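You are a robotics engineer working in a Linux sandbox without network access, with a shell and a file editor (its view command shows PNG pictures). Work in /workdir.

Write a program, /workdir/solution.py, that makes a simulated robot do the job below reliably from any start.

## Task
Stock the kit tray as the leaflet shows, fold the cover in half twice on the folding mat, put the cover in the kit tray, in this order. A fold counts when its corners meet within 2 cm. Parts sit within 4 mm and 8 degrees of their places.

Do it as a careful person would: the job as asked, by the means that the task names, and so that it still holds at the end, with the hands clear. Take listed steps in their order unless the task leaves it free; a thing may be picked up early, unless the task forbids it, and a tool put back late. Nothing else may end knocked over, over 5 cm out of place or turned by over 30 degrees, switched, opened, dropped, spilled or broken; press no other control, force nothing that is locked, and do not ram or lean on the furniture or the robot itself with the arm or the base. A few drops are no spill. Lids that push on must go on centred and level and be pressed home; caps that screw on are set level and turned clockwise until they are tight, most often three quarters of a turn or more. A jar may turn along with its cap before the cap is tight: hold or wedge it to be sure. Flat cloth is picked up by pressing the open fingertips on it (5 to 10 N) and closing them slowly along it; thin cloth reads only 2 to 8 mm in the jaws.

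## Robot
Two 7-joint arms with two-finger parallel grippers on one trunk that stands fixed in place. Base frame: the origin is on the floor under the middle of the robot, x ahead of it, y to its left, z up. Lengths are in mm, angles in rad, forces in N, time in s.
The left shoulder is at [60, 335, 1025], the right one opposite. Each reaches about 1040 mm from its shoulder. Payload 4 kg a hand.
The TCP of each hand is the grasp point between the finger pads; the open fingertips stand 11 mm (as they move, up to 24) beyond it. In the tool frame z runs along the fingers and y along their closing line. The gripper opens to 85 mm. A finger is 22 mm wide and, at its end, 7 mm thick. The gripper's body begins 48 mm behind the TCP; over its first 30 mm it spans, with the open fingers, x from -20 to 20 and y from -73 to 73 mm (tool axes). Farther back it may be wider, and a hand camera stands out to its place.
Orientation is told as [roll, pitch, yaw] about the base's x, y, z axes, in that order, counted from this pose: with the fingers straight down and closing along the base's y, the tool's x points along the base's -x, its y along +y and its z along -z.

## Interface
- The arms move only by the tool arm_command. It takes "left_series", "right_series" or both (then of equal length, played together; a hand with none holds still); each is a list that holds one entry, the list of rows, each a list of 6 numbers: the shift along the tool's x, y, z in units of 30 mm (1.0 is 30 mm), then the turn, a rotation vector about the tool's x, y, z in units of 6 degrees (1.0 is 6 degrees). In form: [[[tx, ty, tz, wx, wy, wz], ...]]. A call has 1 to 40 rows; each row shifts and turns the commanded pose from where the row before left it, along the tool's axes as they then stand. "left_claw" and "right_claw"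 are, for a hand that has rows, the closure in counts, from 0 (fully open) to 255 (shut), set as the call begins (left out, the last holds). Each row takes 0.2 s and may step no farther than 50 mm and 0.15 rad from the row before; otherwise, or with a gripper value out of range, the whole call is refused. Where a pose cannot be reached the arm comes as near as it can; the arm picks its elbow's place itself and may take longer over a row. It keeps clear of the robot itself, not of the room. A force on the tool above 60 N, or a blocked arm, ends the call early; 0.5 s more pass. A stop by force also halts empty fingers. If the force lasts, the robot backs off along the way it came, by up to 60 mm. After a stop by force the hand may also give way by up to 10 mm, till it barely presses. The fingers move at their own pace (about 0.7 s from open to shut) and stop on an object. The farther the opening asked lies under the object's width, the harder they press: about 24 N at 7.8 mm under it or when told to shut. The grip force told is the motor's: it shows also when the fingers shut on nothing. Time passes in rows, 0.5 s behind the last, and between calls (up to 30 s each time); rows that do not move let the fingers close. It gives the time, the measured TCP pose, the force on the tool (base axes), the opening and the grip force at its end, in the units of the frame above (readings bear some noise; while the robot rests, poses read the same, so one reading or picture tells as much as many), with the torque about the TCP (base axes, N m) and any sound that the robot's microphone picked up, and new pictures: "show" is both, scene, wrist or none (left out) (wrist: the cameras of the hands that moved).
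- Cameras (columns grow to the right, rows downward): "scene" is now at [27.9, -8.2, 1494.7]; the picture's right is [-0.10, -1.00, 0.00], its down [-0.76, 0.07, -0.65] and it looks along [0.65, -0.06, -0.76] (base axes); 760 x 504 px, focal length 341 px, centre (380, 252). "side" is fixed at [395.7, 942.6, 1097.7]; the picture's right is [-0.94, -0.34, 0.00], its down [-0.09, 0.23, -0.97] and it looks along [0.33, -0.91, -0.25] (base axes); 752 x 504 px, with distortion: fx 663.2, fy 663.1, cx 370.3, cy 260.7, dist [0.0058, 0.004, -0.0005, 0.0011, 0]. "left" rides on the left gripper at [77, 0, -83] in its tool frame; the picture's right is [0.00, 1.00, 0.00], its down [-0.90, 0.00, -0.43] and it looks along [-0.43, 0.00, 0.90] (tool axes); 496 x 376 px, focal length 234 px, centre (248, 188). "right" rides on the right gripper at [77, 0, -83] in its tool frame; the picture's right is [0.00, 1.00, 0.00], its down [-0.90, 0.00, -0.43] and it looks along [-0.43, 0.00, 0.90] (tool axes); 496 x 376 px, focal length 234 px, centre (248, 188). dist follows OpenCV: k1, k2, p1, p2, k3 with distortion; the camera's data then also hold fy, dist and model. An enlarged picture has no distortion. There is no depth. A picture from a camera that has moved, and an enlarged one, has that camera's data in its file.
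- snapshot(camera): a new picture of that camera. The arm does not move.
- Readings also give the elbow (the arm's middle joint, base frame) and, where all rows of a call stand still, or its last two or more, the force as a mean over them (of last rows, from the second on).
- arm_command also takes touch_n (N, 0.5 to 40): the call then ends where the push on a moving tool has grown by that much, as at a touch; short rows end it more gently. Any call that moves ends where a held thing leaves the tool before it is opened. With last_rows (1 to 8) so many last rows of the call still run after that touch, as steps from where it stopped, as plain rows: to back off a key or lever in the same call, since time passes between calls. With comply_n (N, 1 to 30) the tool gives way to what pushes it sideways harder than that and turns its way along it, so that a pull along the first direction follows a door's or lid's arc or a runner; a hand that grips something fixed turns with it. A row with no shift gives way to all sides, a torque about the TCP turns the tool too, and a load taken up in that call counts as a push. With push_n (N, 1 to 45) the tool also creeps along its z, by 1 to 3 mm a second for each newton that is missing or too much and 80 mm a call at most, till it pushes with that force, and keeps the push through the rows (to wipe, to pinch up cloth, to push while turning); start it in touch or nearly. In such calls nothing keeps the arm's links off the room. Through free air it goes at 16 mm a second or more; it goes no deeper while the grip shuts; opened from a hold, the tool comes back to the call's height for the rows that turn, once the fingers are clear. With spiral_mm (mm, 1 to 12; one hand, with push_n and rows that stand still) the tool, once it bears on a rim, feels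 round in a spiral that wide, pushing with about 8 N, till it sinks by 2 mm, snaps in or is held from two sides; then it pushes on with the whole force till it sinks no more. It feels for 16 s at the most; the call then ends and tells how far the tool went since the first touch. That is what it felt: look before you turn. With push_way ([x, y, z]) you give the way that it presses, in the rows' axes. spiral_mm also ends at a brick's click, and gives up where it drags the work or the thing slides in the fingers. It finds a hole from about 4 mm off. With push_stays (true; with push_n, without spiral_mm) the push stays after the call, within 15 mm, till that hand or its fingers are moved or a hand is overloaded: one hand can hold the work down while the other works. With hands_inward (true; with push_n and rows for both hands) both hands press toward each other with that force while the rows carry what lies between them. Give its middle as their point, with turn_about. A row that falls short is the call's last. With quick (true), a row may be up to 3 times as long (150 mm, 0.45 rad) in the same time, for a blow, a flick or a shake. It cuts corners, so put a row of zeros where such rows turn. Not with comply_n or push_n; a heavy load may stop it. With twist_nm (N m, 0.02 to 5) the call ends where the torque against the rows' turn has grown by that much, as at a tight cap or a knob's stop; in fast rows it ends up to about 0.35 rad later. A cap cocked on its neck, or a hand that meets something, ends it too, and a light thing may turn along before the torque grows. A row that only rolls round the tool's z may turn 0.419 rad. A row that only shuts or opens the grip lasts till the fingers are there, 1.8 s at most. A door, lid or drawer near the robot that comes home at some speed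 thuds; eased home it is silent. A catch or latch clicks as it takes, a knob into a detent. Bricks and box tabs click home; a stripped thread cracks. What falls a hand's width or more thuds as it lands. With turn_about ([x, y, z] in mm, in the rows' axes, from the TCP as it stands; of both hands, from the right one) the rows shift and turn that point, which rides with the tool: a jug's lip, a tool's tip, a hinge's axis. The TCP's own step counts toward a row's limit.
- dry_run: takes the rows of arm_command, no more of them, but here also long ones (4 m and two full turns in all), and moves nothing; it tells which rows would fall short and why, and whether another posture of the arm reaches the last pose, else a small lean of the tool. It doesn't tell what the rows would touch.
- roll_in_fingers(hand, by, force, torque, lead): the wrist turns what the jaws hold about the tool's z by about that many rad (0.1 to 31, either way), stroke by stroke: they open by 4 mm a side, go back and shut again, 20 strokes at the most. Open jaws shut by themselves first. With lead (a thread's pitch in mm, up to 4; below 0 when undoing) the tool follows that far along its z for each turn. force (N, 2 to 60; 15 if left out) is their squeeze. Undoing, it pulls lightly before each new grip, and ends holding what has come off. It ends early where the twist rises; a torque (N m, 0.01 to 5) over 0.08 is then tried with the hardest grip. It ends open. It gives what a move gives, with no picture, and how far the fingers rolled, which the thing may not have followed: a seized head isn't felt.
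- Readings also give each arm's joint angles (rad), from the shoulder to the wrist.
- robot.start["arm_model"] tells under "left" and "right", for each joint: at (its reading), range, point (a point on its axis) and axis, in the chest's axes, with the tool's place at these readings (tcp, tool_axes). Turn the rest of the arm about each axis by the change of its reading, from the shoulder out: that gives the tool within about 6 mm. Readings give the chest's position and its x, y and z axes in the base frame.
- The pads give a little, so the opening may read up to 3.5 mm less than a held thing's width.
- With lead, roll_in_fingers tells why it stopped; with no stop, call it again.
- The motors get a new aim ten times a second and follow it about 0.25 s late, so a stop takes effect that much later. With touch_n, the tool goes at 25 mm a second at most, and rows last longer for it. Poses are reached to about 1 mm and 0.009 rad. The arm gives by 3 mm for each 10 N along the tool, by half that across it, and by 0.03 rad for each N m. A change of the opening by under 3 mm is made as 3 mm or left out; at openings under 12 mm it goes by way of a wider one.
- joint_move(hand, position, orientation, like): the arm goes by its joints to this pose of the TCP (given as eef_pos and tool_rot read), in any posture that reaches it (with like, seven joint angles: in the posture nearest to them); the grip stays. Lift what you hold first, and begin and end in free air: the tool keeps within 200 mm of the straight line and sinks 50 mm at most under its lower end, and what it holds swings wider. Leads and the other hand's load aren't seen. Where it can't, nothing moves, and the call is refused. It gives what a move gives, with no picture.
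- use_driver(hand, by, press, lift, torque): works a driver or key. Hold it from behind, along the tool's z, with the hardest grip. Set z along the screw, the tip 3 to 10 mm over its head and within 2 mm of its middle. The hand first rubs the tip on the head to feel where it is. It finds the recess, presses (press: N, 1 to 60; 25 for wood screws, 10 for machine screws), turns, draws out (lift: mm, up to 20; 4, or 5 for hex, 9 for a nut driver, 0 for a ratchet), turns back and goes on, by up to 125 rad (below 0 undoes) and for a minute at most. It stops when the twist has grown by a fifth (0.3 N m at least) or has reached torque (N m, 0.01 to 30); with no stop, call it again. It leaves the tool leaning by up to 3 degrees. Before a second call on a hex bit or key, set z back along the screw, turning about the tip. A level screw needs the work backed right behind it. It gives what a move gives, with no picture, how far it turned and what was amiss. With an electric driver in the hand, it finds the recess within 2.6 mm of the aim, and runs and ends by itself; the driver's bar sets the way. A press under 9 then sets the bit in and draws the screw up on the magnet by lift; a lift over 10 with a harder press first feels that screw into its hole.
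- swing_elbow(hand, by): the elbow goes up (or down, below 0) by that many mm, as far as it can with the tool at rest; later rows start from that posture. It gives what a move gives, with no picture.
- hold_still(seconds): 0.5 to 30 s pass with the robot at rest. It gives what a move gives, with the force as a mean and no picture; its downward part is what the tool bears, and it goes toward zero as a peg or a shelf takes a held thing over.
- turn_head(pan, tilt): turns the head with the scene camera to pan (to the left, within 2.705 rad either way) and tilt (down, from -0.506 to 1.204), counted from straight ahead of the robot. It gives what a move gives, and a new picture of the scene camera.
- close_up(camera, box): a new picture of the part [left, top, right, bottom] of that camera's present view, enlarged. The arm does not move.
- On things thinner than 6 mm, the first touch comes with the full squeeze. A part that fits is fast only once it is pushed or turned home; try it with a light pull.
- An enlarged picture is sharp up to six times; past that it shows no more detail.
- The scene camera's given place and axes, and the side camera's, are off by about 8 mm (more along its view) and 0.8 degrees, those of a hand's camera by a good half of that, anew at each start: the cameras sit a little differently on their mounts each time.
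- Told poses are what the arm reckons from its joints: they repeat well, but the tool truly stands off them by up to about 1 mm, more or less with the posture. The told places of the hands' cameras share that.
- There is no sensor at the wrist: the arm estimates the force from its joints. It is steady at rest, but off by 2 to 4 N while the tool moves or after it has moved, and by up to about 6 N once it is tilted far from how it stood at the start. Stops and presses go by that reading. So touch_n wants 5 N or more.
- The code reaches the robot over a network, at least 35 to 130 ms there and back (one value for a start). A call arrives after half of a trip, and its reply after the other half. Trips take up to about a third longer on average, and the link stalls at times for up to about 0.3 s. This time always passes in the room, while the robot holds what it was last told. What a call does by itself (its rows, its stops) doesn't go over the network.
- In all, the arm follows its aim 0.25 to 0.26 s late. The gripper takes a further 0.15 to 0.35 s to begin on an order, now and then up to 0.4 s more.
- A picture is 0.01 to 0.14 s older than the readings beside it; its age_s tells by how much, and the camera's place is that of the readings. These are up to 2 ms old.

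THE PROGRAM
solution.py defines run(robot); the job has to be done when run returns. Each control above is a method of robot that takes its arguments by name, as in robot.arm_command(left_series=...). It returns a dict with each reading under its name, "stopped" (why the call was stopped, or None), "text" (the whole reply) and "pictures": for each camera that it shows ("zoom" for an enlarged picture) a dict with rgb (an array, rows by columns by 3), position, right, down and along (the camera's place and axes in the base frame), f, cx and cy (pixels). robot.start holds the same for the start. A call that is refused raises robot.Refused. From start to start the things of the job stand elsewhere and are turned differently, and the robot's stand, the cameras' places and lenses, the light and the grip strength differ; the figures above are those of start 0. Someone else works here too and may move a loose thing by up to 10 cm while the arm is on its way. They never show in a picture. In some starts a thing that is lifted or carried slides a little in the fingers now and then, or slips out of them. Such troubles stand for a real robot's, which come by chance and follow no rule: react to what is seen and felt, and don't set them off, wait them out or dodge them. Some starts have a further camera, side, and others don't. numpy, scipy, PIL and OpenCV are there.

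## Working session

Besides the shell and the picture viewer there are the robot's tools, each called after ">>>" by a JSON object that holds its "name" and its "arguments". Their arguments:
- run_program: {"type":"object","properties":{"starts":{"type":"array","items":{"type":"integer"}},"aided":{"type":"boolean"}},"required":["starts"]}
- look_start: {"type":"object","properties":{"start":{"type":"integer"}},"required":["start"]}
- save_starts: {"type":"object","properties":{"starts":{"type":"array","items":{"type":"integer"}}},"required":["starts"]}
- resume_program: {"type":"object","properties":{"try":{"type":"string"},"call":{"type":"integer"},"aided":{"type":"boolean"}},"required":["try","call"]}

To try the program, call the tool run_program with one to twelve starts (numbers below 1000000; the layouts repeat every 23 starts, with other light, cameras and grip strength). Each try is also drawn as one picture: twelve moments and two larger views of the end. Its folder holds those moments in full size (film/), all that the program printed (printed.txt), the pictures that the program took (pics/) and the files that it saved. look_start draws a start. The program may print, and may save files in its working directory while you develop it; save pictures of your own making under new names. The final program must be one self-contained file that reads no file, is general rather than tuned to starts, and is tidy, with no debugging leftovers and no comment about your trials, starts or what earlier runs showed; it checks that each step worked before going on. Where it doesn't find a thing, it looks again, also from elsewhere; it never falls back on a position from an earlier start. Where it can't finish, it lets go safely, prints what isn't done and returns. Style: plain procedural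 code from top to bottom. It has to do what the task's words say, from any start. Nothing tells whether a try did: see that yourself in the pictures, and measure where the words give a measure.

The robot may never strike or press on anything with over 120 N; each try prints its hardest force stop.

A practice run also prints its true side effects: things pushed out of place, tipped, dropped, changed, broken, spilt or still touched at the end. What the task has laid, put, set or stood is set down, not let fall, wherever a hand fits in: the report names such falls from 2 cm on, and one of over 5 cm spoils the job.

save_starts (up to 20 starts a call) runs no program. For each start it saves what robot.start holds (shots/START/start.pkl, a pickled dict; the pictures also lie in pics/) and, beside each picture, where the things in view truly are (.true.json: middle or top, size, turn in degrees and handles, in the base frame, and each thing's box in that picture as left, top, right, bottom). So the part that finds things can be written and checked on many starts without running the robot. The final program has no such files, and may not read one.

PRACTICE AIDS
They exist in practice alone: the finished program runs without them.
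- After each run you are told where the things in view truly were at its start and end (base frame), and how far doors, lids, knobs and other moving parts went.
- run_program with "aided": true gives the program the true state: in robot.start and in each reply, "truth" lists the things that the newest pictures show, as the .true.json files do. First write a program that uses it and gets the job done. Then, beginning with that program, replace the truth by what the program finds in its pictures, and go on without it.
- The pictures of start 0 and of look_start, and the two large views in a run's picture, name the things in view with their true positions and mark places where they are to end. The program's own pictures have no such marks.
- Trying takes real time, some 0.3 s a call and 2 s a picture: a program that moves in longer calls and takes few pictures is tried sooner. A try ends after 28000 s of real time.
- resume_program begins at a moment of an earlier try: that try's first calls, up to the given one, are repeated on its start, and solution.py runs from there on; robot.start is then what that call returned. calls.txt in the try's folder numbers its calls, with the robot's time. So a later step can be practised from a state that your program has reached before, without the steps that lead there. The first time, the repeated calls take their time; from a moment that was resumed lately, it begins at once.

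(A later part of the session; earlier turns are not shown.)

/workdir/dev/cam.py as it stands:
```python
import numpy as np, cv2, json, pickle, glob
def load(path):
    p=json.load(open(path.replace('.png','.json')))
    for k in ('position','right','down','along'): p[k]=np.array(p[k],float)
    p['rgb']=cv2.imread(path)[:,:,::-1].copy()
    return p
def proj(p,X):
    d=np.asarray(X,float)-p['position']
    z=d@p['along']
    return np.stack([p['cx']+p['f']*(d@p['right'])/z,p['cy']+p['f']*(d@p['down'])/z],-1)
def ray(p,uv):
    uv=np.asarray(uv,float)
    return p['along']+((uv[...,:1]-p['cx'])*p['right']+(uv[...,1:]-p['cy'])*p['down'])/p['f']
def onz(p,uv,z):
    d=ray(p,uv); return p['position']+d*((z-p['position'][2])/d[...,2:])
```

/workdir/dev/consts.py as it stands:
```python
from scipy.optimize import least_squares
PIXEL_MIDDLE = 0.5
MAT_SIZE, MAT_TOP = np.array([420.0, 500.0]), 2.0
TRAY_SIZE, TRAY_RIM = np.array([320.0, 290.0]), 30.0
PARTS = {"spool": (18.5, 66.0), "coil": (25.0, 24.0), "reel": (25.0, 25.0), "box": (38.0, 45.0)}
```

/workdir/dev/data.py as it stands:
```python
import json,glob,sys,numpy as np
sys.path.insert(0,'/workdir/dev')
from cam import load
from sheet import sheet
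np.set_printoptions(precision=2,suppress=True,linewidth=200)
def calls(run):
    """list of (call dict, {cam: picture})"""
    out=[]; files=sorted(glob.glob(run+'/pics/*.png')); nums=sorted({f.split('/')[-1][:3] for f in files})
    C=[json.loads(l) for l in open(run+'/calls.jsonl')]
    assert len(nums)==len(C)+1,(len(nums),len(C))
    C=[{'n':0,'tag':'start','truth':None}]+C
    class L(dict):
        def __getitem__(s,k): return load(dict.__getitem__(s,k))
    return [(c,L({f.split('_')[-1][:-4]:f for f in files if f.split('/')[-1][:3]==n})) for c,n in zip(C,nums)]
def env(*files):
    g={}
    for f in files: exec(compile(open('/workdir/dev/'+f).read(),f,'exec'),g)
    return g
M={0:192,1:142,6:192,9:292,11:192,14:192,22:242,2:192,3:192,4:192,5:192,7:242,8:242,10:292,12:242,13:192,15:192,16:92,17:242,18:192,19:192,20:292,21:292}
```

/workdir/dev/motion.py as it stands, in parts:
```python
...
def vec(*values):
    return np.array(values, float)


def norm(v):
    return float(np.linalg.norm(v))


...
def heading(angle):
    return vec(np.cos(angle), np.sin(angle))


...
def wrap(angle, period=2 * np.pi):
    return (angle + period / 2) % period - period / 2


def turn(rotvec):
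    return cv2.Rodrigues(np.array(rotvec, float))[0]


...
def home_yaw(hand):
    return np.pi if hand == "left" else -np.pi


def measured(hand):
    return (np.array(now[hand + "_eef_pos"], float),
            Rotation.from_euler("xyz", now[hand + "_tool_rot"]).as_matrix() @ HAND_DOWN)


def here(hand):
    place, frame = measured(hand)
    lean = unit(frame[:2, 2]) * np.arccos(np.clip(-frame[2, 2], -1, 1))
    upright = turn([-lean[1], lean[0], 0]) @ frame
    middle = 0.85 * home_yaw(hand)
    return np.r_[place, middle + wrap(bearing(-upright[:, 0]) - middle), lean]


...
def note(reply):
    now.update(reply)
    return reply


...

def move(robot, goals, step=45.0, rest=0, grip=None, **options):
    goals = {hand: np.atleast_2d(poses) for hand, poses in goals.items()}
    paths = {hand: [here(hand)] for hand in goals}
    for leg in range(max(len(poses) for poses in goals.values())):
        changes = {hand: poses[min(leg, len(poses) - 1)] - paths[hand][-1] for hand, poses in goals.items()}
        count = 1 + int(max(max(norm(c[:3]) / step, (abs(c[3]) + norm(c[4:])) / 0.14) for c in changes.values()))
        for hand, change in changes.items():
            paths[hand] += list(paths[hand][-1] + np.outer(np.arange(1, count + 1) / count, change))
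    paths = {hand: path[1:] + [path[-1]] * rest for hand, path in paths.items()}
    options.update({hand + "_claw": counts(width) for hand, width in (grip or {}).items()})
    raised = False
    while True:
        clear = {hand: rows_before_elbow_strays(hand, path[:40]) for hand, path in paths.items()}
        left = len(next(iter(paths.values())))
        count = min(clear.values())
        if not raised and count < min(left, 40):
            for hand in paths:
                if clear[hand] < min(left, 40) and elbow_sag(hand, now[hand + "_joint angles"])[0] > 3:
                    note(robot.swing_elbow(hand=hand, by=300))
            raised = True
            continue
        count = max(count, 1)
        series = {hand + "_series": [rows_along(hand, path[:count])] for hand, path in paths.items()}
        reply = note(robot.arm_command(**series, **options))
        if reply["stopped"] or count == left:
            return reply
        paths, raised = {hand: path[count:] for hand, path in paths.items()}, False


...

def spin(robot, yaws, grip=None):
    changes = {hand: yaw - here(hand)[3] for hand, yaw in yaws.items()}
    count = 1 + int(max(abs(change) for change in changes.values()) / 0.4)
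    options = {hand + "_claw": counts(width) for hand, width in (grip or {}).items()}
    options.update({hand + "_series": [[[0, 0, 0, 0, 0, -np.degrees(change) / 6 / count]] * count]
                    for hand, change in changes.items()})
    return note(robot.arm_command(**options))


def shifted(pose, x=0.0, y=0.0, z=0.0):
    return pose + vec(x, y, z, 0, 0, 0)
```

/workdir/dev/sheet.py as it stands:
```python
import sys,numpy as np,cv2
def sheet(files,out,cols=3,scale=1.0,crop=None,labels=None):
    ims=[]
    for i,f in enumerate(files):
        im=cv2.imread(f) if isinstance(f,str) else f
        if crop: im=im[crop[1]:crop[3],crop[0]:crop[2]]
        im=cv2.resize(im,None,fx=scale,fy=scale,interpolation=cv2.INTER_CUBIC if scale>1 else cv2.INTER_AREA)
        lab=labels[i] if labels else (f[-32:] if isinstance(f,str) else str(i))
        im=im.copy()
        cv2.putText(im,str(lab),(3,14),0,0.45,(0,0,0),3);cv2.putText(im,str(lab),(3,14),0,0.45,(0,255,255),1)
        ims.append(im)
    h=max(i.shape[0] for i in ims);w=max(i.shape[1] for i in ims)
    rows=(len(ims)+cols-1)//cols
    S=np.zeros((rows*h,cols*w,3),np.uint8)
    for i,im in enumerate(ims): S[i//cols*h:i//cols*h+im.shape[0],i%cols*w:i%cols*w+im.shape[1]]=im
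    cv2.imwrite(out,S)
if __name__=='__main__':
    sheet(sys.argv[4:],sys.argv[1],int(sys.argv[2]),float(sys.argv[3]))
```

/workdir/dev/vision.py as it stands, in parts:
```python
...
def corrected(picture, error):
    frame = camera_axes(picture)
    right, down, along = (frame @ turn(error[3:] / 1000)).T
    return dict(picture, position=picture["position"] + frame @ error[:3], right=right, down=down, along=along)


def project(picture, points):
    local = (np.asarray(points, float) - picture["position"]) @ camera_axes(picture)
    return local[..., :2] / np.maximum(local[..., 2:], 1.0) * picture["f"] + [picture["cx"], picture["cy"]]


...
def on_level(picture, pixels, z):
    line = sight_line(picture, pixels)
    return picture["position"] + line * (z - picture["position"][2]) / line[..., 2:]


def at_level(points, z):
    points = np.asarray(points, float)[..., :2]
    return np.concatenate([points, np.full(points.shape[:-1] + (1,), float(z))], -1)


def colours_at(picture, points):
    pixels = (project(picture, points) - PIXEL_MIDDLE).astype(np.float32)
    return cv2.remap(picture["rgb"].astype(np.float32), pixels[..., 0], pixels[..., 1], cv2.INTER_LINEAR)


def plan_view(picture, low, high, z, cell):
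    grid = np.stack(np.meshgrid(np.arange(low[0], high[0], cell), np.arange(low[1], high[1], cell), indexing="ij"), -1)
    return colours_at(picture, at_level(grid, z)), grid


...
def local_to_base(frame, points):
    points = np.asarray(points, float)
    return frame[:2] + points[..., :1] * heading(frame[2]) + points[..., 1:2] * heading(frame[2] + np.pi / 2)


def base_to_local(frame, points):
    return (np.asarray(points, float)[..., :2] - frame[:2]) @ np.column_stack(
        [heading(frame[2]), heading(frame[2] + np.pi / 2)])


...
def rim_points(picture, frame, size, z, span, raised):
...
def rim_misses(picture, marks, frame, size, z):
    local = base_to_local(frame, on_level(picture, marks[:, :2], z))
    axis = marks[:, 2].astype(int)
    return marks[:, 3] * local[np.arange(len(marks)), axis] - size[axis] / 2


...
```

View /workdir/view/a.png

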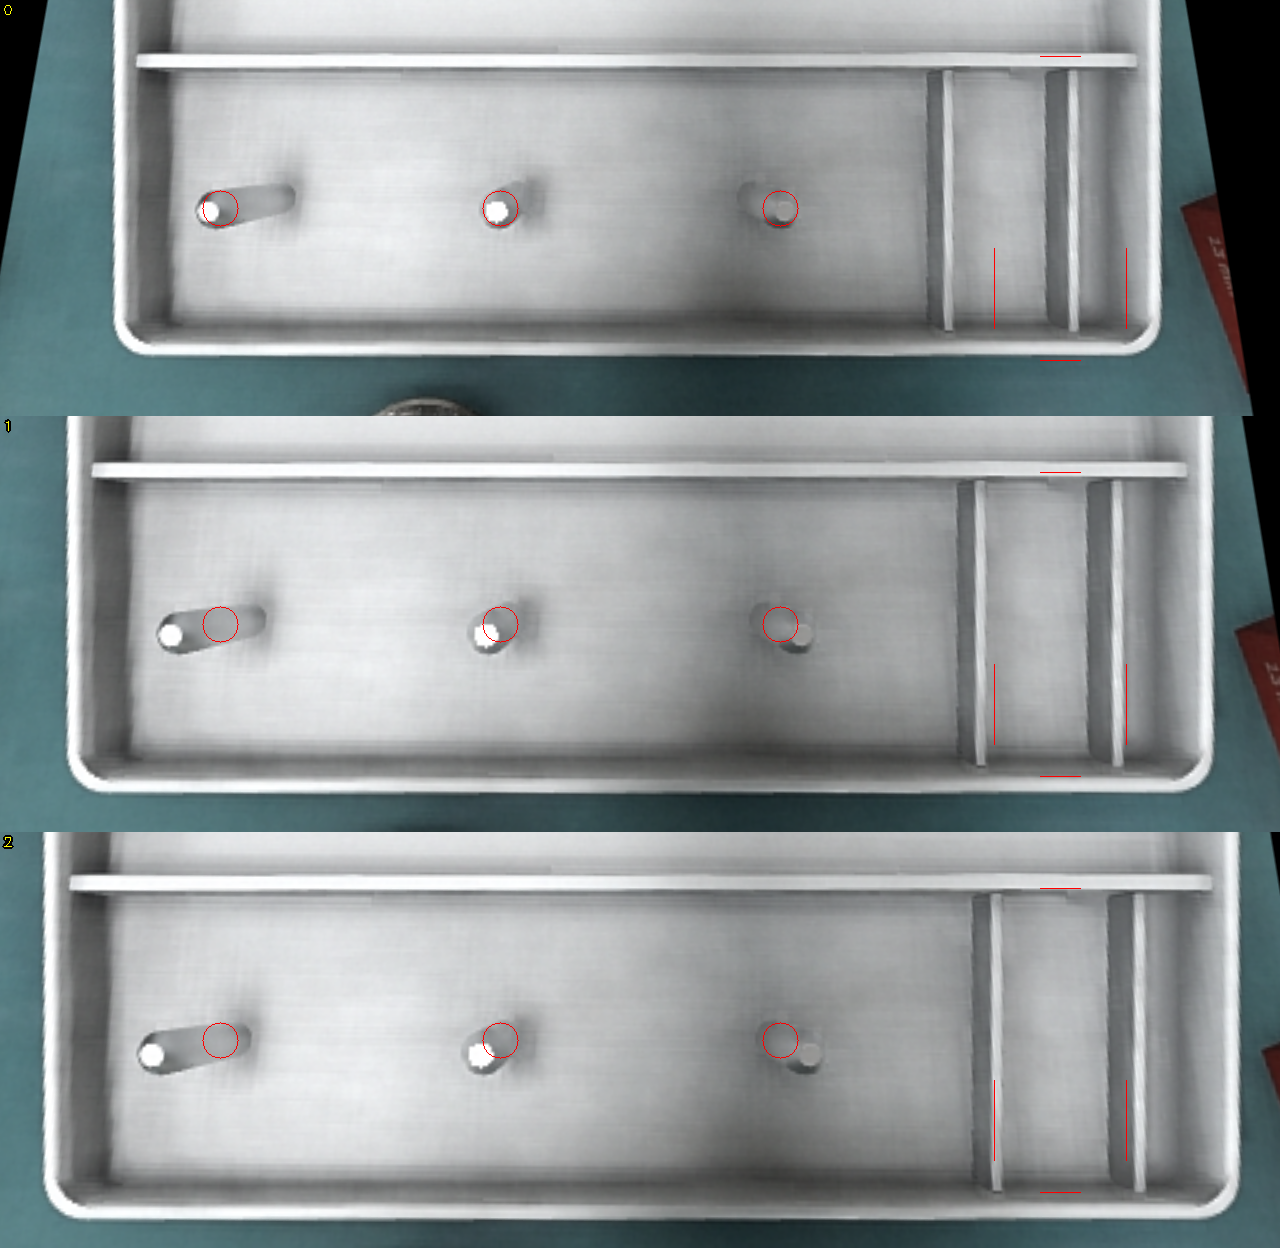

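```bash
cd /workdir; cat > dev/t_peg.py <<'E'
from data import *
import pickle
g=env('motion.py','consts.py','vision.py','parts.py'); globals().update({k:v for k,v in g.items() if not k.startswith('__')})
E=pickle.load(open('dev/BA007.pkl','rb')); ims=[]
for s in (1,9,11,6):
    C=calls(f'runs/007_start{s}'); m=M[s]
    pics=[corrected(P[k],E[s]) for cc,P in C for k in P if k=='right' or (k=='zoom' and cc['tag']=='pegs')]
    marks=[(p,rim_points(p,vec(778,m-540,0),TRAY_SIZE,767,9,True)) for p in pics]
    tray=least_squares(lambda x:np.concatenate([rim_misses(p,k,x[:3],TRAY_SIZE,767.2) for p,k in marks]),vec(778,m-540,0),loss='soft_l1',f_scale=0.5).x
    print(s,tray-[778,m-540,0])
    for y in (108,36,-36):
        obs=[]
        for p in pics:
            c=np.r_[local_to_base(tray,[-118,y]),790]; uv=project(p,c)
            if not(8<uv[0]<488 and 8<uv[1]<(215 if p['f']<240 else 370)): continue
            v,gr=plan_view(p,c[:2]-7,c[:2]+7,790,0.2); L=v[...,1]; w=L>L.max()-0.3*(L.max()-np.median(L))
            if L.max()>np.median(L)*1.22 and 8<w.sum()*0.04<40: obs.append((p,project(p,np.r_[gr[w].mean(0),790])))
        if len(obs)>2:
            r=least_squares(lambda x:np.concatenate([on_level(p,uv,x[2])[:2]-x[:2] for p,uv in obs]),c,loss='soft_l1',f_scale=0.4)
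            print('   peg',len(obs),base_to_local(tray,r.x),'%.1f'%r.x[2],'%.2f'%np.abs(r.fun).mean())
    for p in pics:
        uv=project(p,np.r_[local_to_base(tray,[-118,-107]),760])
        if 20<uv[0]<476 and 8<uv[1]<(215 if p['f']<240 else 370):
            ys=np.arange(-140,-75,0.2); pts=np.stack(np.meshgrid(np.arange(-135,-100,1.),ys,indexing='ij'),-1)
            L=cv2.GaussianBlur(colours_at(p,at_level(local_to_base(tray,pts),760))[...,1].mean(0)[None],(0,0),3)[0]
            f=lambda a,b:ys[(ys>a)&(ys<b)][np.argmax(L[(ys>a)&(ys<b)])]
            print('   rib cam y %.0f z %.0f: %.1f %.1f'%(base_to_local(tray,p['position'])[1],p['position'][2]-760,f(-130,-118),f(-95,-82)))
E
python3 dev/t_peg.py
```

```text
1 [-0.96 -0.72  0.  ]
   peg 6 [-118.23  108.08] 789.4 0.16
   peg 4 [-118.18   36.18] 788.1 0.17
   rib cam y -0 z 373: -125.0 -89.2
   rib cam y 9 z 246: -124.6 -89.0
   rib cam y 9 z 246: -124.2 -88.6
   rib cam y -35 z 202: -124.8 -89.2
   rib cam y 49 z 203: -123.2 -87.6
9 [-0.96 -0.4  -0.  ]
   peg 6 [-118.18  108.18] 789.4 0.12
   peg 3 [-117.76   35.72] 792.8 0.10
   rib cam y -1 z 369: -125.2 -89.8
   rib cam y 8 z 242: -125.0 -89.2
   rib cam y 9 z 242: -124.6 -89.0
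   rib cam y -50 z 197: -125.0 -89.4
   rib cam y 61 z 198: -123.6 -88.4
   rib cam y -193 z 198: -126.4 -91.0
11 [0.64 0.08 0.  ]
   peg 5 [-117.86  107.81] 790.2 0.07
   peg 3 [-118.     36.37] 787.2 0.07
   rib cam y 4 z 370: -125.0 -89.4
   rib cam y 15 z 243: -124.4 -88.8
   rib cam y 15 z 243: -124.4 -88.8
   rib cam y -96 z 199: -125.2 -89.6
   rib cam y -210 z 200: -126.4 -90.8
6 [-0.99  1.03  0.  ]
   peg 8 [-117.88  108.02] 788.9 0.47
   peg 5 [-117.9   36.5] 788.9 0.34
   rib cam y 1 z 376: -125.2 -89.4
   rib cam y 10 z 247: -124.4 -88.4
   rib cam y 9 z 246: -124.4 -88.8
   rib cam y 69 z 203: -122.6 -87.4
   rib cam y -43 z 203: -124.6 -89.0
```

```bash
cd /workdir; ls runs; ls view pics | head -40
ls runs/00[0-3]*/pics | head -60
```

```text
003_start0
004_start0
005_start0
005_start5
005_start6
005_start8
006_start0
006_start5
006_start6
006_start9
007_start0
007_start1
007_start11
007_start13
007_start14
007_start16
007_start18
007_start22
007_start6
007_start9
pics:

view:
a.png
b.png
000_left.json
000_left.png
000_right.json
000_right.png
000_scene.json
000_scene.png
000_side.json
000_side.png
001_scene.json
001_scene.png
002_zoom.json
002_zoom.png
003_zoom.json
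003_zoom.png
004_zoom.json
004_zoom.png
005_left.json
005_left.png
005_right.json
005_right.png
006_right.json
006_right.png
008_zoom.json
008_zoom.png
009_right.json
009_right.png
010_zoom.json
010_zoom.png
```

```bash
cd /workdir; python3 dev/sheet.py view/a.png 2 1.0 runs/003_start0/pics/002_zoom.png runs/003_start0/pics/003_zoom.png runs/003_start0/pics/004_zoom.png runs/003_start0/pics/008_zoom.png
```

```text
(no output)
```

View /workdir/view/a.png

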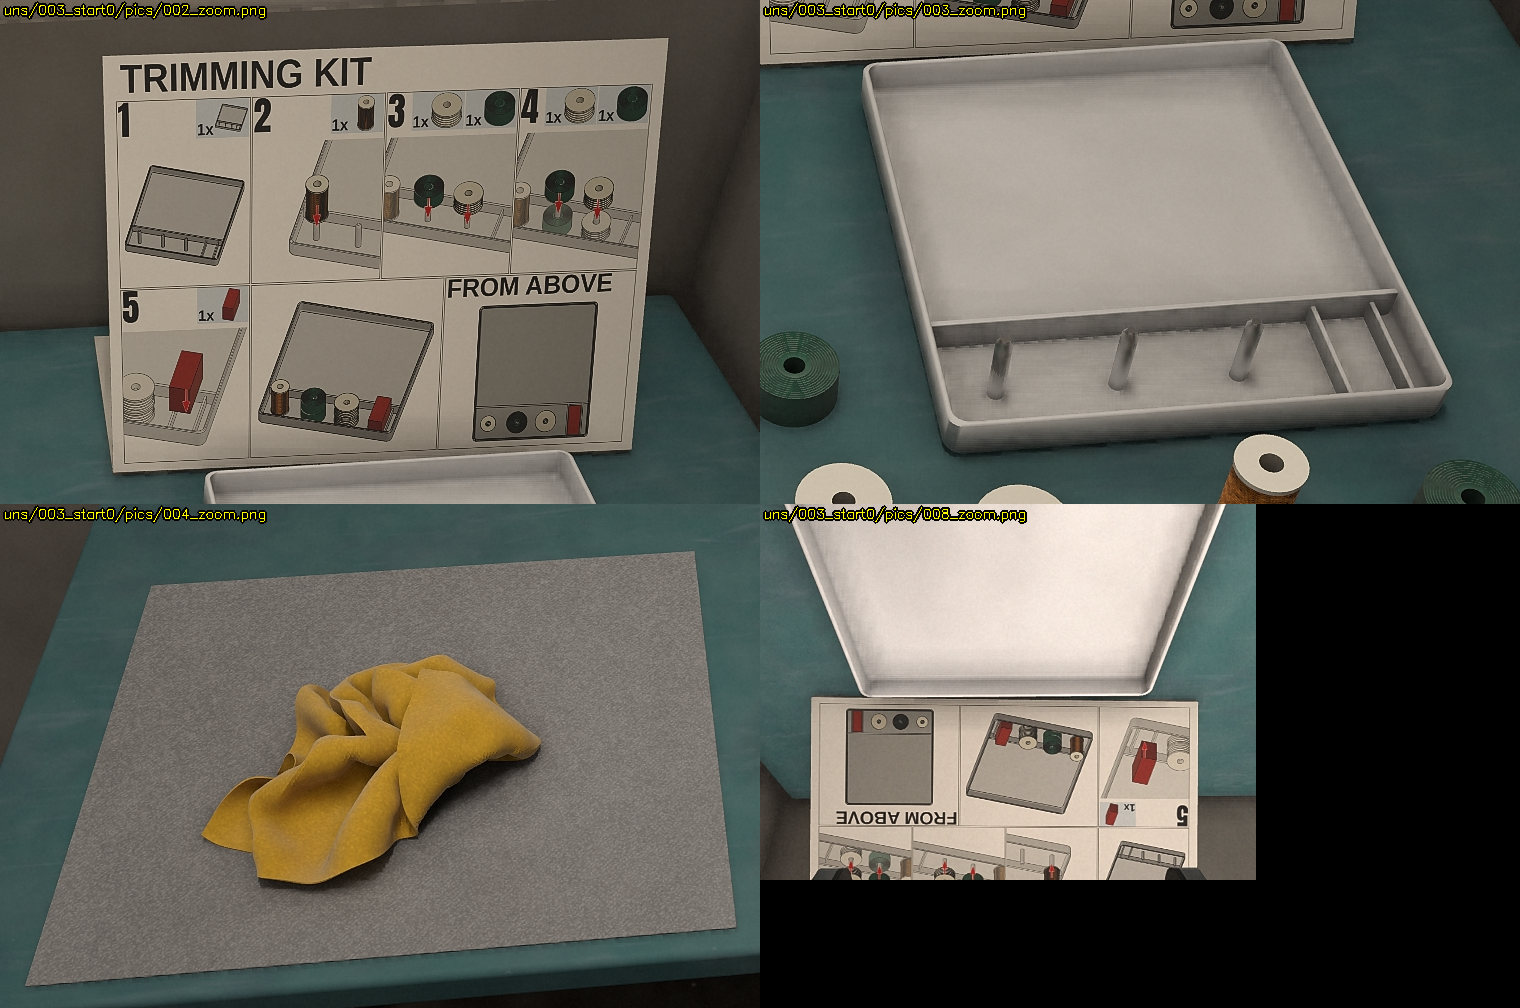

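```bash
cd /workdir; cat > dev/head.py <<'E'
"""Stock the kit tray, spread the cover, fold it twice and lay it in the tray.

Lengths are in mm, angles in rad. A hand pose is [x, y, z, yaw, lean_x, lean_y], where the lean
points the way in which the fingers tip out of the vertical. A frame on the table is [x, y, yaw].
"""
import cv2
import numpy as np
from scipy.optimize import least_squares
from scipy.spatial.transform import Rotation

UP = np.array([0.0, 0.0, 1.0])
HAND_DOWN = np.diag([-1.0, 1.0, -1.0])
SHOULDER = {"left": np.array([60.0, 335.0, 1025.0]), "right": np.array([60.0, -335.0, 1025.0])}
UPPER_ARM, FOREARM, WRIST_TO_TCP = 421.0, 314.4, 309.5
CAMERAS = ("left", "right", "scene")

MAT_SIZE, MAT_TOP = np.array([420.0, 500.0]), 2.0
TRAY_SIZE, TRAY_RIM, TRAY_FLOOR = np.array([320.0, 290.0]), 27.2, 4.0
PEG_ROW, PEG_TOP, RIB_TOP, HOLE = -118.0, 49.5, 18.0, 6.0
BOX_LENGTH = 70.0
# Width across the jaws, height, and height of the fingertips over the part's foot when it is held.
PARTS = {"spool": (37.0, 66.0, 36.0), "coil": (50.0, 24.0, 9.0), "reel": (50.0, 25.0, 9.0), "box": (30.0, 45.0, 24.0)}
# The leaflet's steps: part, its place along the row of pegs, and its foot's height over the tray's floor.
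KIT = [("spool", 108.0, 0.0), ("coil", 36.0, 0.0), ("reel", -36.0, 0.0),
       ("coil", 36.0, 24.0), ("reel", -36.0, 25.0), ("box", -108.0, 0.0)]

now = {}
room = {}
E
python3 - <<'E'
s=open('/workdir/dev/motion.py').read()
s=s[s.index('\n\ndef vec'):]
s=s.replace('''    middle = 0.85 * home_yaw(hand)
''','''    middle = home_yaw(hand) - np.sign(home_yaw(hand)) * now[hand + "_joint angles"][6]
''')
a=s.index('def spin('); b=s.index('def shifted')
s=s[:a]+s[b:]
s=s.replace('''        reply = note(robot.arm_command(**series, **options))
        if reply["stopped"] or count == left:
            return reply
''','''        if note(robot.arm_command(**series, **options))["stopped"]:
            return False
        if any(norm(here(hand)[:3] - path[count - 1][:3]) > 15 or abs(here(hand)[3] - path[count - 1][3]) > 0.15
               for hand, path in paths.items()):
            return False
        if count == left:
            return True
''')
s=s.replace('''    place, frame = measured(hand)
    rows = []
    for pose in path:
        spin =''','''    place, frame = measured(hand)
    rows = []
    for pose in path:
        spin =''')
s=s.replace("norm(c[:3]) / step, (abs(c[3]) + norm(c[4:])) / 0.14)","norm(c[:3]) / step, (abs(c[3]) + norm(c[4:])) / 0.135)").replace("step=45.0","step=42.0")
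open('/workdir/dev/motion.py','w').write(s)
E
cat > dev/vision.py <<'E'


def camera_axes(picture):
    return np.column_stack([picture["right"], picture["down"], picture["along"]])


def corrected(picture, error):
    frame = camera_axes(picture)
    right, down, along = (frame @ turn(error[3:] / 1000)).T
    return dict(picture, position=picture["position"] + frame @ error[:3], right=right, down=down, along=along)


def developed(camera, picture):
    """The picture with its camera's mounting error and colour cast taken out."""
    rgb = np.asarray(picture["rgb"], np.float32) * np.float32(room["gain"][camera])
    return dict(corrected(picture, room["error"][camera]), rgb=rgb)


def snap(robot, camera):
    return developed(camera, robot.snapshot(camera=camera)["pictures"][camera])


def zoom_on(robot, camera, picture, points):
    pixels = project(picture, points).reshape(-1, 2)
    size = np.array(picture["rgb"].shape[1::-1])
    low, high = np.clip(pixels.min(0), 0, size - 40), np.clip(pixels.max(0), 40, size)
    box = [int(value) for value in (*low, *np.maximum(high, low + 40))]
    return developed(camera, robot.close_up(camera=camera, box=box)["pictures"]["zoom"])


def project(picture, points):
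    local = (np.asarray(points, float) - picture["position"]) @ camera_axes(picture)
    return local[..., :2] / np.maximum(local[..., 2:], 1.0) * picture["f"] + [picture["cx"], picture["cy"]]


def sight_line(picture, pixels):
    local = (np.asarray(pixels, float) - [picture["cx"], picture["cy"]]) / picture["f"]
    return local @ camera_axes(picture)[:, :2].T + picture["along"]


def on_level(picture, pixels, z):
    line = sight_line(picture, pixels)
    return picture["position"] + line * (z - picture["position"][2]) / line[..., 2:]


def at_level(points, z):
    points = np.asarray(points, float)[..., :2]
    return np.concatenate([points, np.full(points.shape[:-1] + (1,), float(z))], -1)


def colours_at(picture, points):
    pixels = (project(picture, points) - 0.5).astype(np.float32)
    return cv2.remap(picture["rgb"], pixels[..., 0], pixels[..., 1], cv2.INTER_LINEAR)


def lattice(low, high, cell):
    return np.stack(np.meshgrid(*[np.arange(a, b, cell) for a, b in zip(low, high)], indexing="ij"), -1)


def plan_view(picture, grid, z):
    return colours_at(picture, at_level(grid, z))


def peak(scores):
    return np.unravel_index(np.argmax(scores), scores.shape)


def tint(rgb, first, second):
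    return (rgb[..., first] - rgb[..., second]) / (rgb[..., first] + rgb[..., second] + 10)


def is_table(rgb):
    return (tint(rgb, 1, 0) > 0.1) & (tint(rgb, 2, 0) > 0.04) & (rgb[..., 1] > 25)


def is_pale(rgb):
    return (tint(rgb, 1, 0) < 0.08) & (tint(rgb, 0, 2) < 0.2) & (rgb[..., 1] > 55)


def is_webbing(rgb):
    return (tint(rgb, 1, 0) > 0.08) & (tint(rgb, 1, 2) > 0.035)


def is_red(rgb):
    return (tint(rgb, 0, 1) > 0.25) & (tint(rgb, 1, 2) < 0.17)


def local_to_base(frame, points):
    points = np.asarray(points, float)
    return frame[:2] + points[..., :1] * heading(frame[2]) + points[..., 1:2] * heading(frame[2] + np.pi / 2)


def base_to_local(frame, points):
    return (np.asarray(points, float)[..., :2] - frame[:2]) @ np.column_stack(
        [heading(frame[2]), heading(frame[2] + np.pi / 2)])


def outside(frame, size, points):
    return (np.abs(base_to_local(frame, points)) - size / 2).max(-1)


def find_rectangle(pictures, size, levels, beside=None):
    """Score, frame and level of the pale rectangle of this size that stands out best from the table."""
    best, grid, offsets = (0.0, None, None), lattice((300, -950), (1350, 800), 6.0), lattice((-360, -360), (361, 361), 6.0)
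    for z in levels:
        views = [plan_view(picture, grid, z) for picture in pictures]
        evidence = np.float32(np.where(is_table(np.array(views)).any(0), -1, is_pale(np.array(views)).any(0)))
        if beside is not None:
            evidence[outside(beside, MAT_SIZE, grid) < 10] = 0
        for yaw in np.arange(-0.36, 0.37, 0.06):
            beyond = outside(vec(0, 0, yaw), size, offsets)
            inner, outer = (cv2.filter2D(evidence, -1, np.float32(band / band.sum()), borderType=cv2.BORDER_CONSTANT)
                            for band in (abs(beyond + 11) < 9, abs(beyond - 11) < 9))
            score = np.maximum(inner, 0) * (0.5 - outer / 2)
            if score.max() > best[0]:
                best = float(score.max()), np.r_[grid[peak(score)], yaw], z
    return best


def rim_points(picture, frame, size, z, span, raised):
    """Rows of [column, row, axis, side] where a pale rectangle's edge shows against the table."""
    found = []
    for axis, side in ((0, 1), (0, -1), (1, 1), (1, -1)):
        if raised and side * base_to_local(frame, picture["position"])[axis] > size[axis] / 2:
            continue
        along, across = np.arange(22 - size[1 - axis] / 2, size[1 - axis] / 2 - 21, 6.0), np.arange(-span, span, 0.25)
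        local = np.zeros((len(along), len(across), 2))
        local[..., axis], local[..., 1 - axis] = side * (size[axis] / 2 + across), along[:, None]
        points = at_level(local_to_base(frame, local), z)
        for line, row in zip(points, cv2.blur(colours_at(picture, points), (5, 1))):
            table = is_table(row)
            change = np.flatnonzero(~table[:-1] & table[1:])
            if len(change) != 1 or not 14 <= change[0] < len(row) - 16:
                continue
            line, row = line[change[0] - 14:change[0] + 16], row[change[0] - 14:change[0] + 16]
            top = np.argmax(row[:15, 0]) if raised else 0
            bright, dark = row[top, 0] if raised else row[:5, 0].mean(), row[-5:, 0].mean()
            if is_pale(row[top]) and is_table(row[-1]) and bright > 1.4 * dark:
                index = top + np.clip((row[top:, 0] - dark) / (bright - dark) * 2 - 0.5, 0, 1).sum() - 0.5
                found.append(np.r_[project(picture, line[0] + index * (line[1] - line[0])), axis, side])
    return np.reshape(found, (-1, 4))


def rim_misses(picture, marks, frame, size, z):
    local = base_to_local(frame, on_level(picture, marks[:, :2], z))
    axis = marks[:, 2].astype(int)
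    return marks[:, 3] * local[np.arange(len(marks)), axis] - size[axis] / 2


def fit_rim(pictures, frame, size, z, raised):
    """The rectangle's frame refined from its edges, or None if they do not show where they should."""
    for span in (20, 9):
        marks = [rim_points(picture, frame, size, z, span, raised) for picture in pictures]
        if min(sum((found[:, 2] == axis).sum() for found in marks) for axis in (0, 1)) < 6:
            return None
        fit = least_squares(lambda state: np.concatenate([rim_misses(picture, found, state, size, z)
                                                          for picture, found in zip(pictures, marks)]),
                            frame, loss="soft_l1", f_scale=0.5, x_scale=[1, 1, 0.005])
        frame = fit.x
    return frame if np.median(np.abs(fit.fun)) < 1 else None


def ring_mean(image, cell, inner, outer):
    reach = int(outer / cell) * cell
    radius = np.linalg.norm(lattice((-reach, -reach), (reach + 0.1, reach + 0.1), cell), axis=-1)
    ring = np.float32((radius >= inner) & (radius <= outer))
    return cv2.filter2D(np.float32(image), -1, ring / ring.sum())


def round_scores(picture, kind, grid, z):
    """How well the top of a spool, coil or reel fits at each point of a grid with 2 mm cells."""
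    view, radius = plan_view(picture, grid, z), PARTS[kind][0] / 2
    face = is_webbing(view) if kind == "coil" else is_pale(view)
    dark = 1 - ring_mean(view[..., 1], 2, 0, 4) / (ring_mean(view[..., 1], 2, 9, 14) + 1)
    alone = 1 - 0.7 * ring_mean(face, 2, radius + 2, radius + 6)
    return np.clip(dark / 0.6, 0, 1) * ring_mean(face, 2, 9, radius - 2) ** 2 * alone


def hole_in(picture, guess):
    """Centre and half width of the dark hole near the guess, as they appear on its level, or None."""
    centre, offsets = np.array(guess, float), at_level(lattice((-14, -14), (14.1, 14.1), 0.25), 0)
    radius = np.linalg.norm(offsets, axis=-1)
    for _ in range(4):
        light = colours_at(picture, centre + offsets)[..., 1]
        face, hole = np.median(light[(radius > 10) & (radius < 14)]), np.percentile(light[radius < 7], 35)
        weight = np.clip(((face - light) / max(face - hole, 1) - 0.35) / 0.3, 0, 1) * (radius < 10)
        centre = centre + (offsets * weight[..., None]).sum((0, 1)) / max(weight.sum(), 1)
    size = np.sqrt(weight.sum() / np.pi) * 0.25
    spread = np.sqrt(2 * (radius ** 2 * weight).sum() / max(weight.sum(), 1))
    return (centre, size) if hole < 0.6 * face and abs(size - HOLE) < 1.8 and spread < 1.12 * size else None


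def red_outline(picture):
    red = cv2.morphologyEx(np.uint8(is_red(cv2.blur(picture["rgb"], (2, 2)))), cv2.MORPH_OPEN, np.ones((3, 3), np.uint8))
    count, labels, stats, _ = cv2.connectedComponentsWithStats(cv2.dilate(red, np.ones((5, 5), np.uint8)))
    if count < 2 or stats[1:, 4].max() < 200:
        return None
    rows, columns = np.nonzero((labels == 1 + np.argmax(stats[1:, 4])) & (red > 0))
    return cv2.convexHull(np.int32(np.column_stack([columns, rows])))[:, 0] * 1.0


def box_misses(picture, outline, top, frame):
    """How far, in mm, a box with this top centre and these axes overlaps the outline in 24 directions."""
    width, height, _ = PARTS["box"]
    corners = top + (lattice((0, 0, 0), (2, 2, 2), 1).reshape(-1, 3) - [0.5, 0.5, 1]) * [width, BOX_LENGTH, height] @ frame.T
    ways = heading(np.arange(24) * np.pi / 12)
    depth = (top - picture["position"]) @ picture["along"]
    return ((project(picture, corners) @ ways).max(0) - (outline @ ways).max(0) - 0.3) * depth / picture["f"]


def find_box(pictures, z):
    """Frame of the standing tack box (yaw across its width) whose top is on this level, or None."""
    sights = [(picture, red_outline(picture)) for picture in pictures]
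    sights = [(picture, outline) for picture, outline in sights if outline is not None]
    best = None
    for picture, outline in sights:
        for yaw in np.arange(3) * np.pi / 3:
            fit = least_squares(lambda state: np.concatenate([box_misses(*sight, at_level(state, z), turn(UP * state[2]))
                                                              for sight in sights]),
                                np.r_[on_level(picture, outline.mean(0), z - 20)[:2], yaw],
                                loss="cauchy", f_scale=2, x_scale=[1, 1, 0.03], max_nfev=25)
            best = fit if best is None or fit.cost < best.cost else best
    return best.x if best is not None and np.percentile(np.abs(best.fun), 60) < 2.5 else None


def find_parts(pictures):
    """The parts that stand outside the tray, each as (kind, frame)."""
    grid, parts = lattice((380, -950), (1050, 500), 2.0), []
    loose = outside(room["tray"], TRAY_SIZE, grid) > 8
    scores = {kind: loose * sum(cv2.dilate(round_scores(picture, kind, grid, room["table"] + PARTS[kind][1]), np.ones((3, 3)))
                                for picture in pictures) for kind in ("spool", "coil", "reel")}
    while len(parts) < 5:
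        wanted = [kind for kind in scores if sum(k == kind for k, _ in parts) < sum(step[0] == kind for step in KIT)]
        kind = max(wanted, key=lambda name: scores[name].max())
        if scores[kind].max() < 1.25:
            break
        place = grid[peak(cv2.GaussianBlur(scores[kind], (0, 0), 1))]
        parts.append((kind, np.r_[place, 0]))
        for score in scores.values():
            score[np.linalg.norm(grid - place, axis=-1) < 36] = 0
    box = find_box(pictures, room["table"] + PARTS["box"][1])
    return parts + [("box", box)] * int(box is not None and outside(room["tray"], TRAY_SIZE, box) > 8)


def calibrate(shots, spans, parts=()):
    """Fit the cameras' mounting errors, the mat, the tray and the table's height to edges and holes."""
    holes = [(PARTS[kind][1], frame[:2]) for kind, frame in parts if kind != "box"]
    state = np.concatenate([room["error"][camera] for camera in CAMERAS]
                           + [room["mat"], room["tray"], [room["table"]]] + [place for _, place in holes])
    spread = np.r_[[3] * 3, [5] * 3, [3] * 3, [5] * 3, [5, 5, 10], [9] * 3]

    def view(state, camera, picture):
        return corrected(picture, state[6 * CAMERAS.index(camera):][:6] - room["error"][camera])

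    def rims(state):
        return (state[18:21], MAT_SIZE, state[24] + MAT_TOP), (state[21:24], TRAY_SIZE, state[24] + TRAY_RIM)

    def hole_top(state, index):
        return np.r_[state[25 + 2 * index:27 + 2 * index], state[24] + holes[index][0]]

    def misses(state):
        found = [0.3 * state[:18] / spread]
        for (camera, picture), edges, spots in zip(shots, marks, sightings):
            picture = view(state, camera, picture)
            found += [0.3 * rim_misses(picture, edge, *rim) for edge, rim in zip(edges, rims(state))]
            found += [project(picture, hole_top(state, index)) - pixel for index, pixel in spots]
        return np.concatenate(found)

    shots = [(camera, developed(camera, picture)) for camera, picture in shots]
    for span in spans:
        marks, sightings = [], []
        for camera, picture in shots:
            picture = view(state, camera, picture)
            marks.append([rim_points(picture, *rim, span, raised) for raised, rim in enumerate(rims(state))])
            spots = [(index, hole_in(picture, hole_top(state, index))) for index in range(len(holes))]
            sightings.append([(index, project(picture, hole[0])) for index, hole in spots if hole is not None])
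        scale = np.r_[spread, [3, 3, 0.01] * 2, [3] * (len(state) - 24)]
        state = least_squares(misses, state, loss="soft_l1", f_scale=span / 30, x_scale=scale, max_nfev=15).x
    room.update(error=dict(zip(CAMERAS, state[:18].reshape(3, 6))), mat=state[18:21], tray=state[21:24], table=state[24])
    return np.median(np.abs(misses(state)))


def balance_colours(shots):
    grid = lattice((300, -950), (1350, 800), 6.0)
    grey = (outside(room["mat"], MAT_SIZE, grid) < -15) | (outside(room["tray"], TRAY_SIZE, grid) < -30)
    for camera in CAMERAS:
        rgb = np.concatenate([plan_view(developed(camera, picture), grid, room["table"])[grey]
                              for name, picture in shots if name == camera])
        rgb = rgb[is_pale(rgb) & (rgb.max(1) < 245)]
        if len(rgb) > 200:
            room["gain"][camera] = room["gain"][camera] * np.median(rgb[:, 1:2] / rgb, axis=0)


def right_edge(pictures):
    """The y at which the table ends on the right; a wall may stand anywhere beyond it."""
    grid = lattice((room["tray"][0] - 260, -1100), (room["tray"][0] + 40, room["tray"][1]), 3.0)
    table = is_table(np.array([plan_view(picture, grid, room["table"]) for picture in pictures])).any(0)
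    ends = [grid[0, np.argmax(np.convolve(row, np.ones(4), "same") > 3), 1] for row in table if row.sum() > 8]
    return float(np.median(ends)) if ends else room["wall"]
E
rm dev/parts.py dev/consts.py
cat > dev/t_cal.py <<'E'
from data import *
import time,pickle
g=env('head.py','motion.py','vision.py'); globals().update({k:v for k,v in g.items() if not k.startswith('__')})
BA=pickle.load(open('dev/BA007.pkl','rb'))
for s in (0,1,6,9,11,14,22):
    C=calls(f'runs/007_start{s}'); t0=time.time()
    room.update(error={c:np.zeros(6) for c in CAMERAS},gain={c:np.ones(3) for c in CAMERAS},wall=-560)
    shots=[(c,P[c]) for cc,P in C if cc['tag'] in('cal','survey','pegs') for c in P if c in('left','right')]
    shots+=[('scene',P['zoom']) for cc,P in C if cc['tag']=='survey' and 'zoom' in P]
    first=[developed(c,C[0][1][c]) for c in CAMERAS]
    sc,mat,z=find_rectangle(first,MAT_SIZE,np.arange(650,850,15))
    sc2,tray,_=find_rectangle(first,TRAY_SIZE,[z+20],mat)
    room.update(mat=mat,tray=tray,table=z-2.)
    print(s,'%.2f %.2f'%(sc,sc2),z,mat-[718,M[s],0],tray-[778,M[s]-540,0])
    balance_colours(shots); r=calibrate(shots,(36,16))
    print('   %.2f %.1f'%(r,room['table']),room['mat']-[718,M[s],0],room['tray']-[778,M[s]-540,0],room['error']['right']-BA[s],'%.1fs'%(time.time()-t0))
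    pics=[developed(c,p) for c,p in shots if c=='right']
    parts=find_parts(pics); r=calibrate(shots,(9,9),parts)
    print('   %.2f %.1f'%(r,room['table']),room['mat']-[718,M[s],0],room['tray']-[778,M[s]-540,0],room['error']['right']-BA[s],'%.1fs'%(time.time()-t0),'edge %.0f'%(right_edge(pics)-M[s]))
    T=C[3][0]['truth']; o=[]
    for k,f in parts:
        t=min((t for t in T if t['name'].endswith(k)),key=lambda t:norm(t['centre'][:2]-f[:2])); o+=[k,np.round(f[:2]-t['centre'][:2],1)]+(['%.1f'%wrap(np.degrees(f[2])-t['yaw'],180)] if k=='box' else [])
    print('  ',*o)
E
python3 dev/t_cal.py
```

```text
0 0.93 0.71 740 [ 8. 10.  0.] [-10.   4.   0.]
   1.08 742.5 [ 0.14 -1.39 -0.  ] [-0.46 -1.09 -0.  ] [ 2.37  1.99 -1.54  3.29 -5.85  1.88] 2.2s
   0.14 742.2 [ 0.27 -1.33 -0.  ] [-0.25 -0.81 -0.  ] [ 1.59  1.94 -1.11  3.81 -4.64  1.34] 4.2s edge -860
   reel [-1. -2.] spool [ 1. -1.] coil [-1. -2.] reel [1. 0.] coil [1. 0.]
1 0.93 0.66 740 [14.  0.  0.] [ 2. -6.  0.]
   1.18 741.2 [-0.89 -0.85 -0.  ] [-1.48 -1.31 -0.  ] [ 0.33  1.03 -1.56  1.25 -0.36  2.54] 2.2s
   0.10 740.7 [-0.82 -0.74 -0.  ] [-1.26 -1.06 -0.  ] [-0.03  0.78 -1.05  1.3   0.1   1.96] 4.0s edge -861
   coil [-1.  0.] reel [-2.  0.] spool [-1. -1.] reel [-2. -1.] coil [-2. -1.] box [-2.5 -3.9] 2.0
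6 0.89 0.59 740 [ 2. -2.  0.] [-4. -2.  0.]
   1.23 746.2 [-0.58 -0.64 -0.01] [-2.34 -0.29 -0.  ] [ 1.74  1.02 -6.4  -3.37 -3.8   6.12] 2.1s
   0.22 745.0 [-0.38 -0.37 -0.01] [-2.01  0.31 -0.  ] [ 1.13  0.93 -4.85 -2.15 -3.27  4.94] 4.1s edge -860
   reel [-1.  1.] reel [-2.  2.] spool [-1.  0.] coil [-1.  1.] coil [-2.  2.] box [-2.  -1.5] -0.3
9 0.82 0.80 740 [20. -6.  0.] [ 2. -6.  0.]
   1.18 743.5 [-0.8  -0.66 -0.  ] [-1.48 -0.67 -0.  ] [ 0.13  0.94 -3.2  -0.37 -0.8   2.66] 2.2s
   0.08 743.4 [-0.79 -0.6  -0.  ] [-1.51 -0.61 -0.  ] [ 0.12  1.15 -3.02  0.22 -0.86  2.43] 4.1s edge -858
   coil [-1.  0.] coil [-2.  0.] reel [-2. -1.] reel [-1.  0.] box [-2.  -0.4] 1.0
11 0.93 0.64 740 [-4.  4.  0.] [-10.  -2.   0.]
   1.44 739.8 [-0.22  0.41  0.  ] [0.44 0.3  0.  ] [ 1.24  1.14  0.36  3.52 -3.13 -2.3 ] 2.2s
   0.06 739.8 [-0.19  0.43  0.  ] [0.56 0.4  0.  ] [ 0.98  0.87  0.3   3.02 -2.7  -2.33] 4.0s edge -857
   reel [ 0. -1.] coil [ 1. -1.] reel [ 1. -1.] spool [2. 0.] coil [2. 1.]
14 0.66 0.75 710 [ 8. 10.  0.] [  8. -20.   0.]
   1.06 740.4 [ 0.83 -1.82 -0.  ] [-1.15 -0.96 -0.01] [ 3.37 -0.55  1.43  1.23 -8.58  3.63] 2.2s
   0.12 740.5 [ 0.86 -1.63 -0.  ] [-1.16 -0.67 -0.01] [ 2.64 -0.29  1.36  1.94 -7.3   3.05] 4.3s edge -857
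   reel [2. 1.] coil [-1. -1.] reel [-1.  0.] spool [ 0. -1.] coil [-2.  1.]
22 0.81 0.62 725 [14. 14.  0.] [14.  8.  0.]
   1.54 740.5 [-0.61  0.09  0.  ] [0.81 0.06 0.01] [ 0.26  0.36 -0.92 -0.9  -0.28 -6.35] 2.2s
   0.19 739.4 [-0.55  0.13  0.  ] [ 0.88 -0.16  0.01] [ 0.66  0.05  0.1  -0.84 -0.94 -5.94] 4.4s edge -859
   reel [ 1. -2.] reel [ 0. -1.] spool [ 1. -1.] coil [ 1. -3.] coil [ 2. -2.] box [ 1.4 -1. ] 0.8
```

```bash
cd /workdir; cat > dev/t_red.py <<'E'
from data import *
g=env('head.py','motion.py','vision.py'); globals().update({k:v for k,v in g.items() if not k.startswith('__')})
ims=[]
for s in (0,11,14,1):
    C=calls(f'runs/007_start{s}')
    room.update(error={c:np.zeros(6) for c in CAMERAS},gain={c:np.ones(3) for c in CAMERAS},wall=-560,mat=vec(718,M[s],0),tray=vec(778,M[s]-540,0),table=740)
    shots=[(c,P[c]) for cc,P in C if cc['tag'] in('cal','survey','pegs') for c in P if c in('left','right')]
    shots+=[('scene',P['zoom']) for cc,P in C if cc['tag']=='survey' and 'zoom' in P]
    balance_colours(shots)
    for c,p in shots:
        if c!='right': continue
        p=developed(c,p); im=np.uint8(np.clip(p['rgb'],0,255))[...,::-1].copy(); im[is_red(cv2.blur(p['rgb'],(2,2)))]=(255,0,255)
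        o=red_outline(p)
        if o is not None: cv2.polylines(im,[np.int32(o)],True,(0,255,0),1)
        ims.append(im)
sheet(ims,'view/a.png',5,0.62)
E
python3 dev/t_red.py
```

```text
(no output)
```

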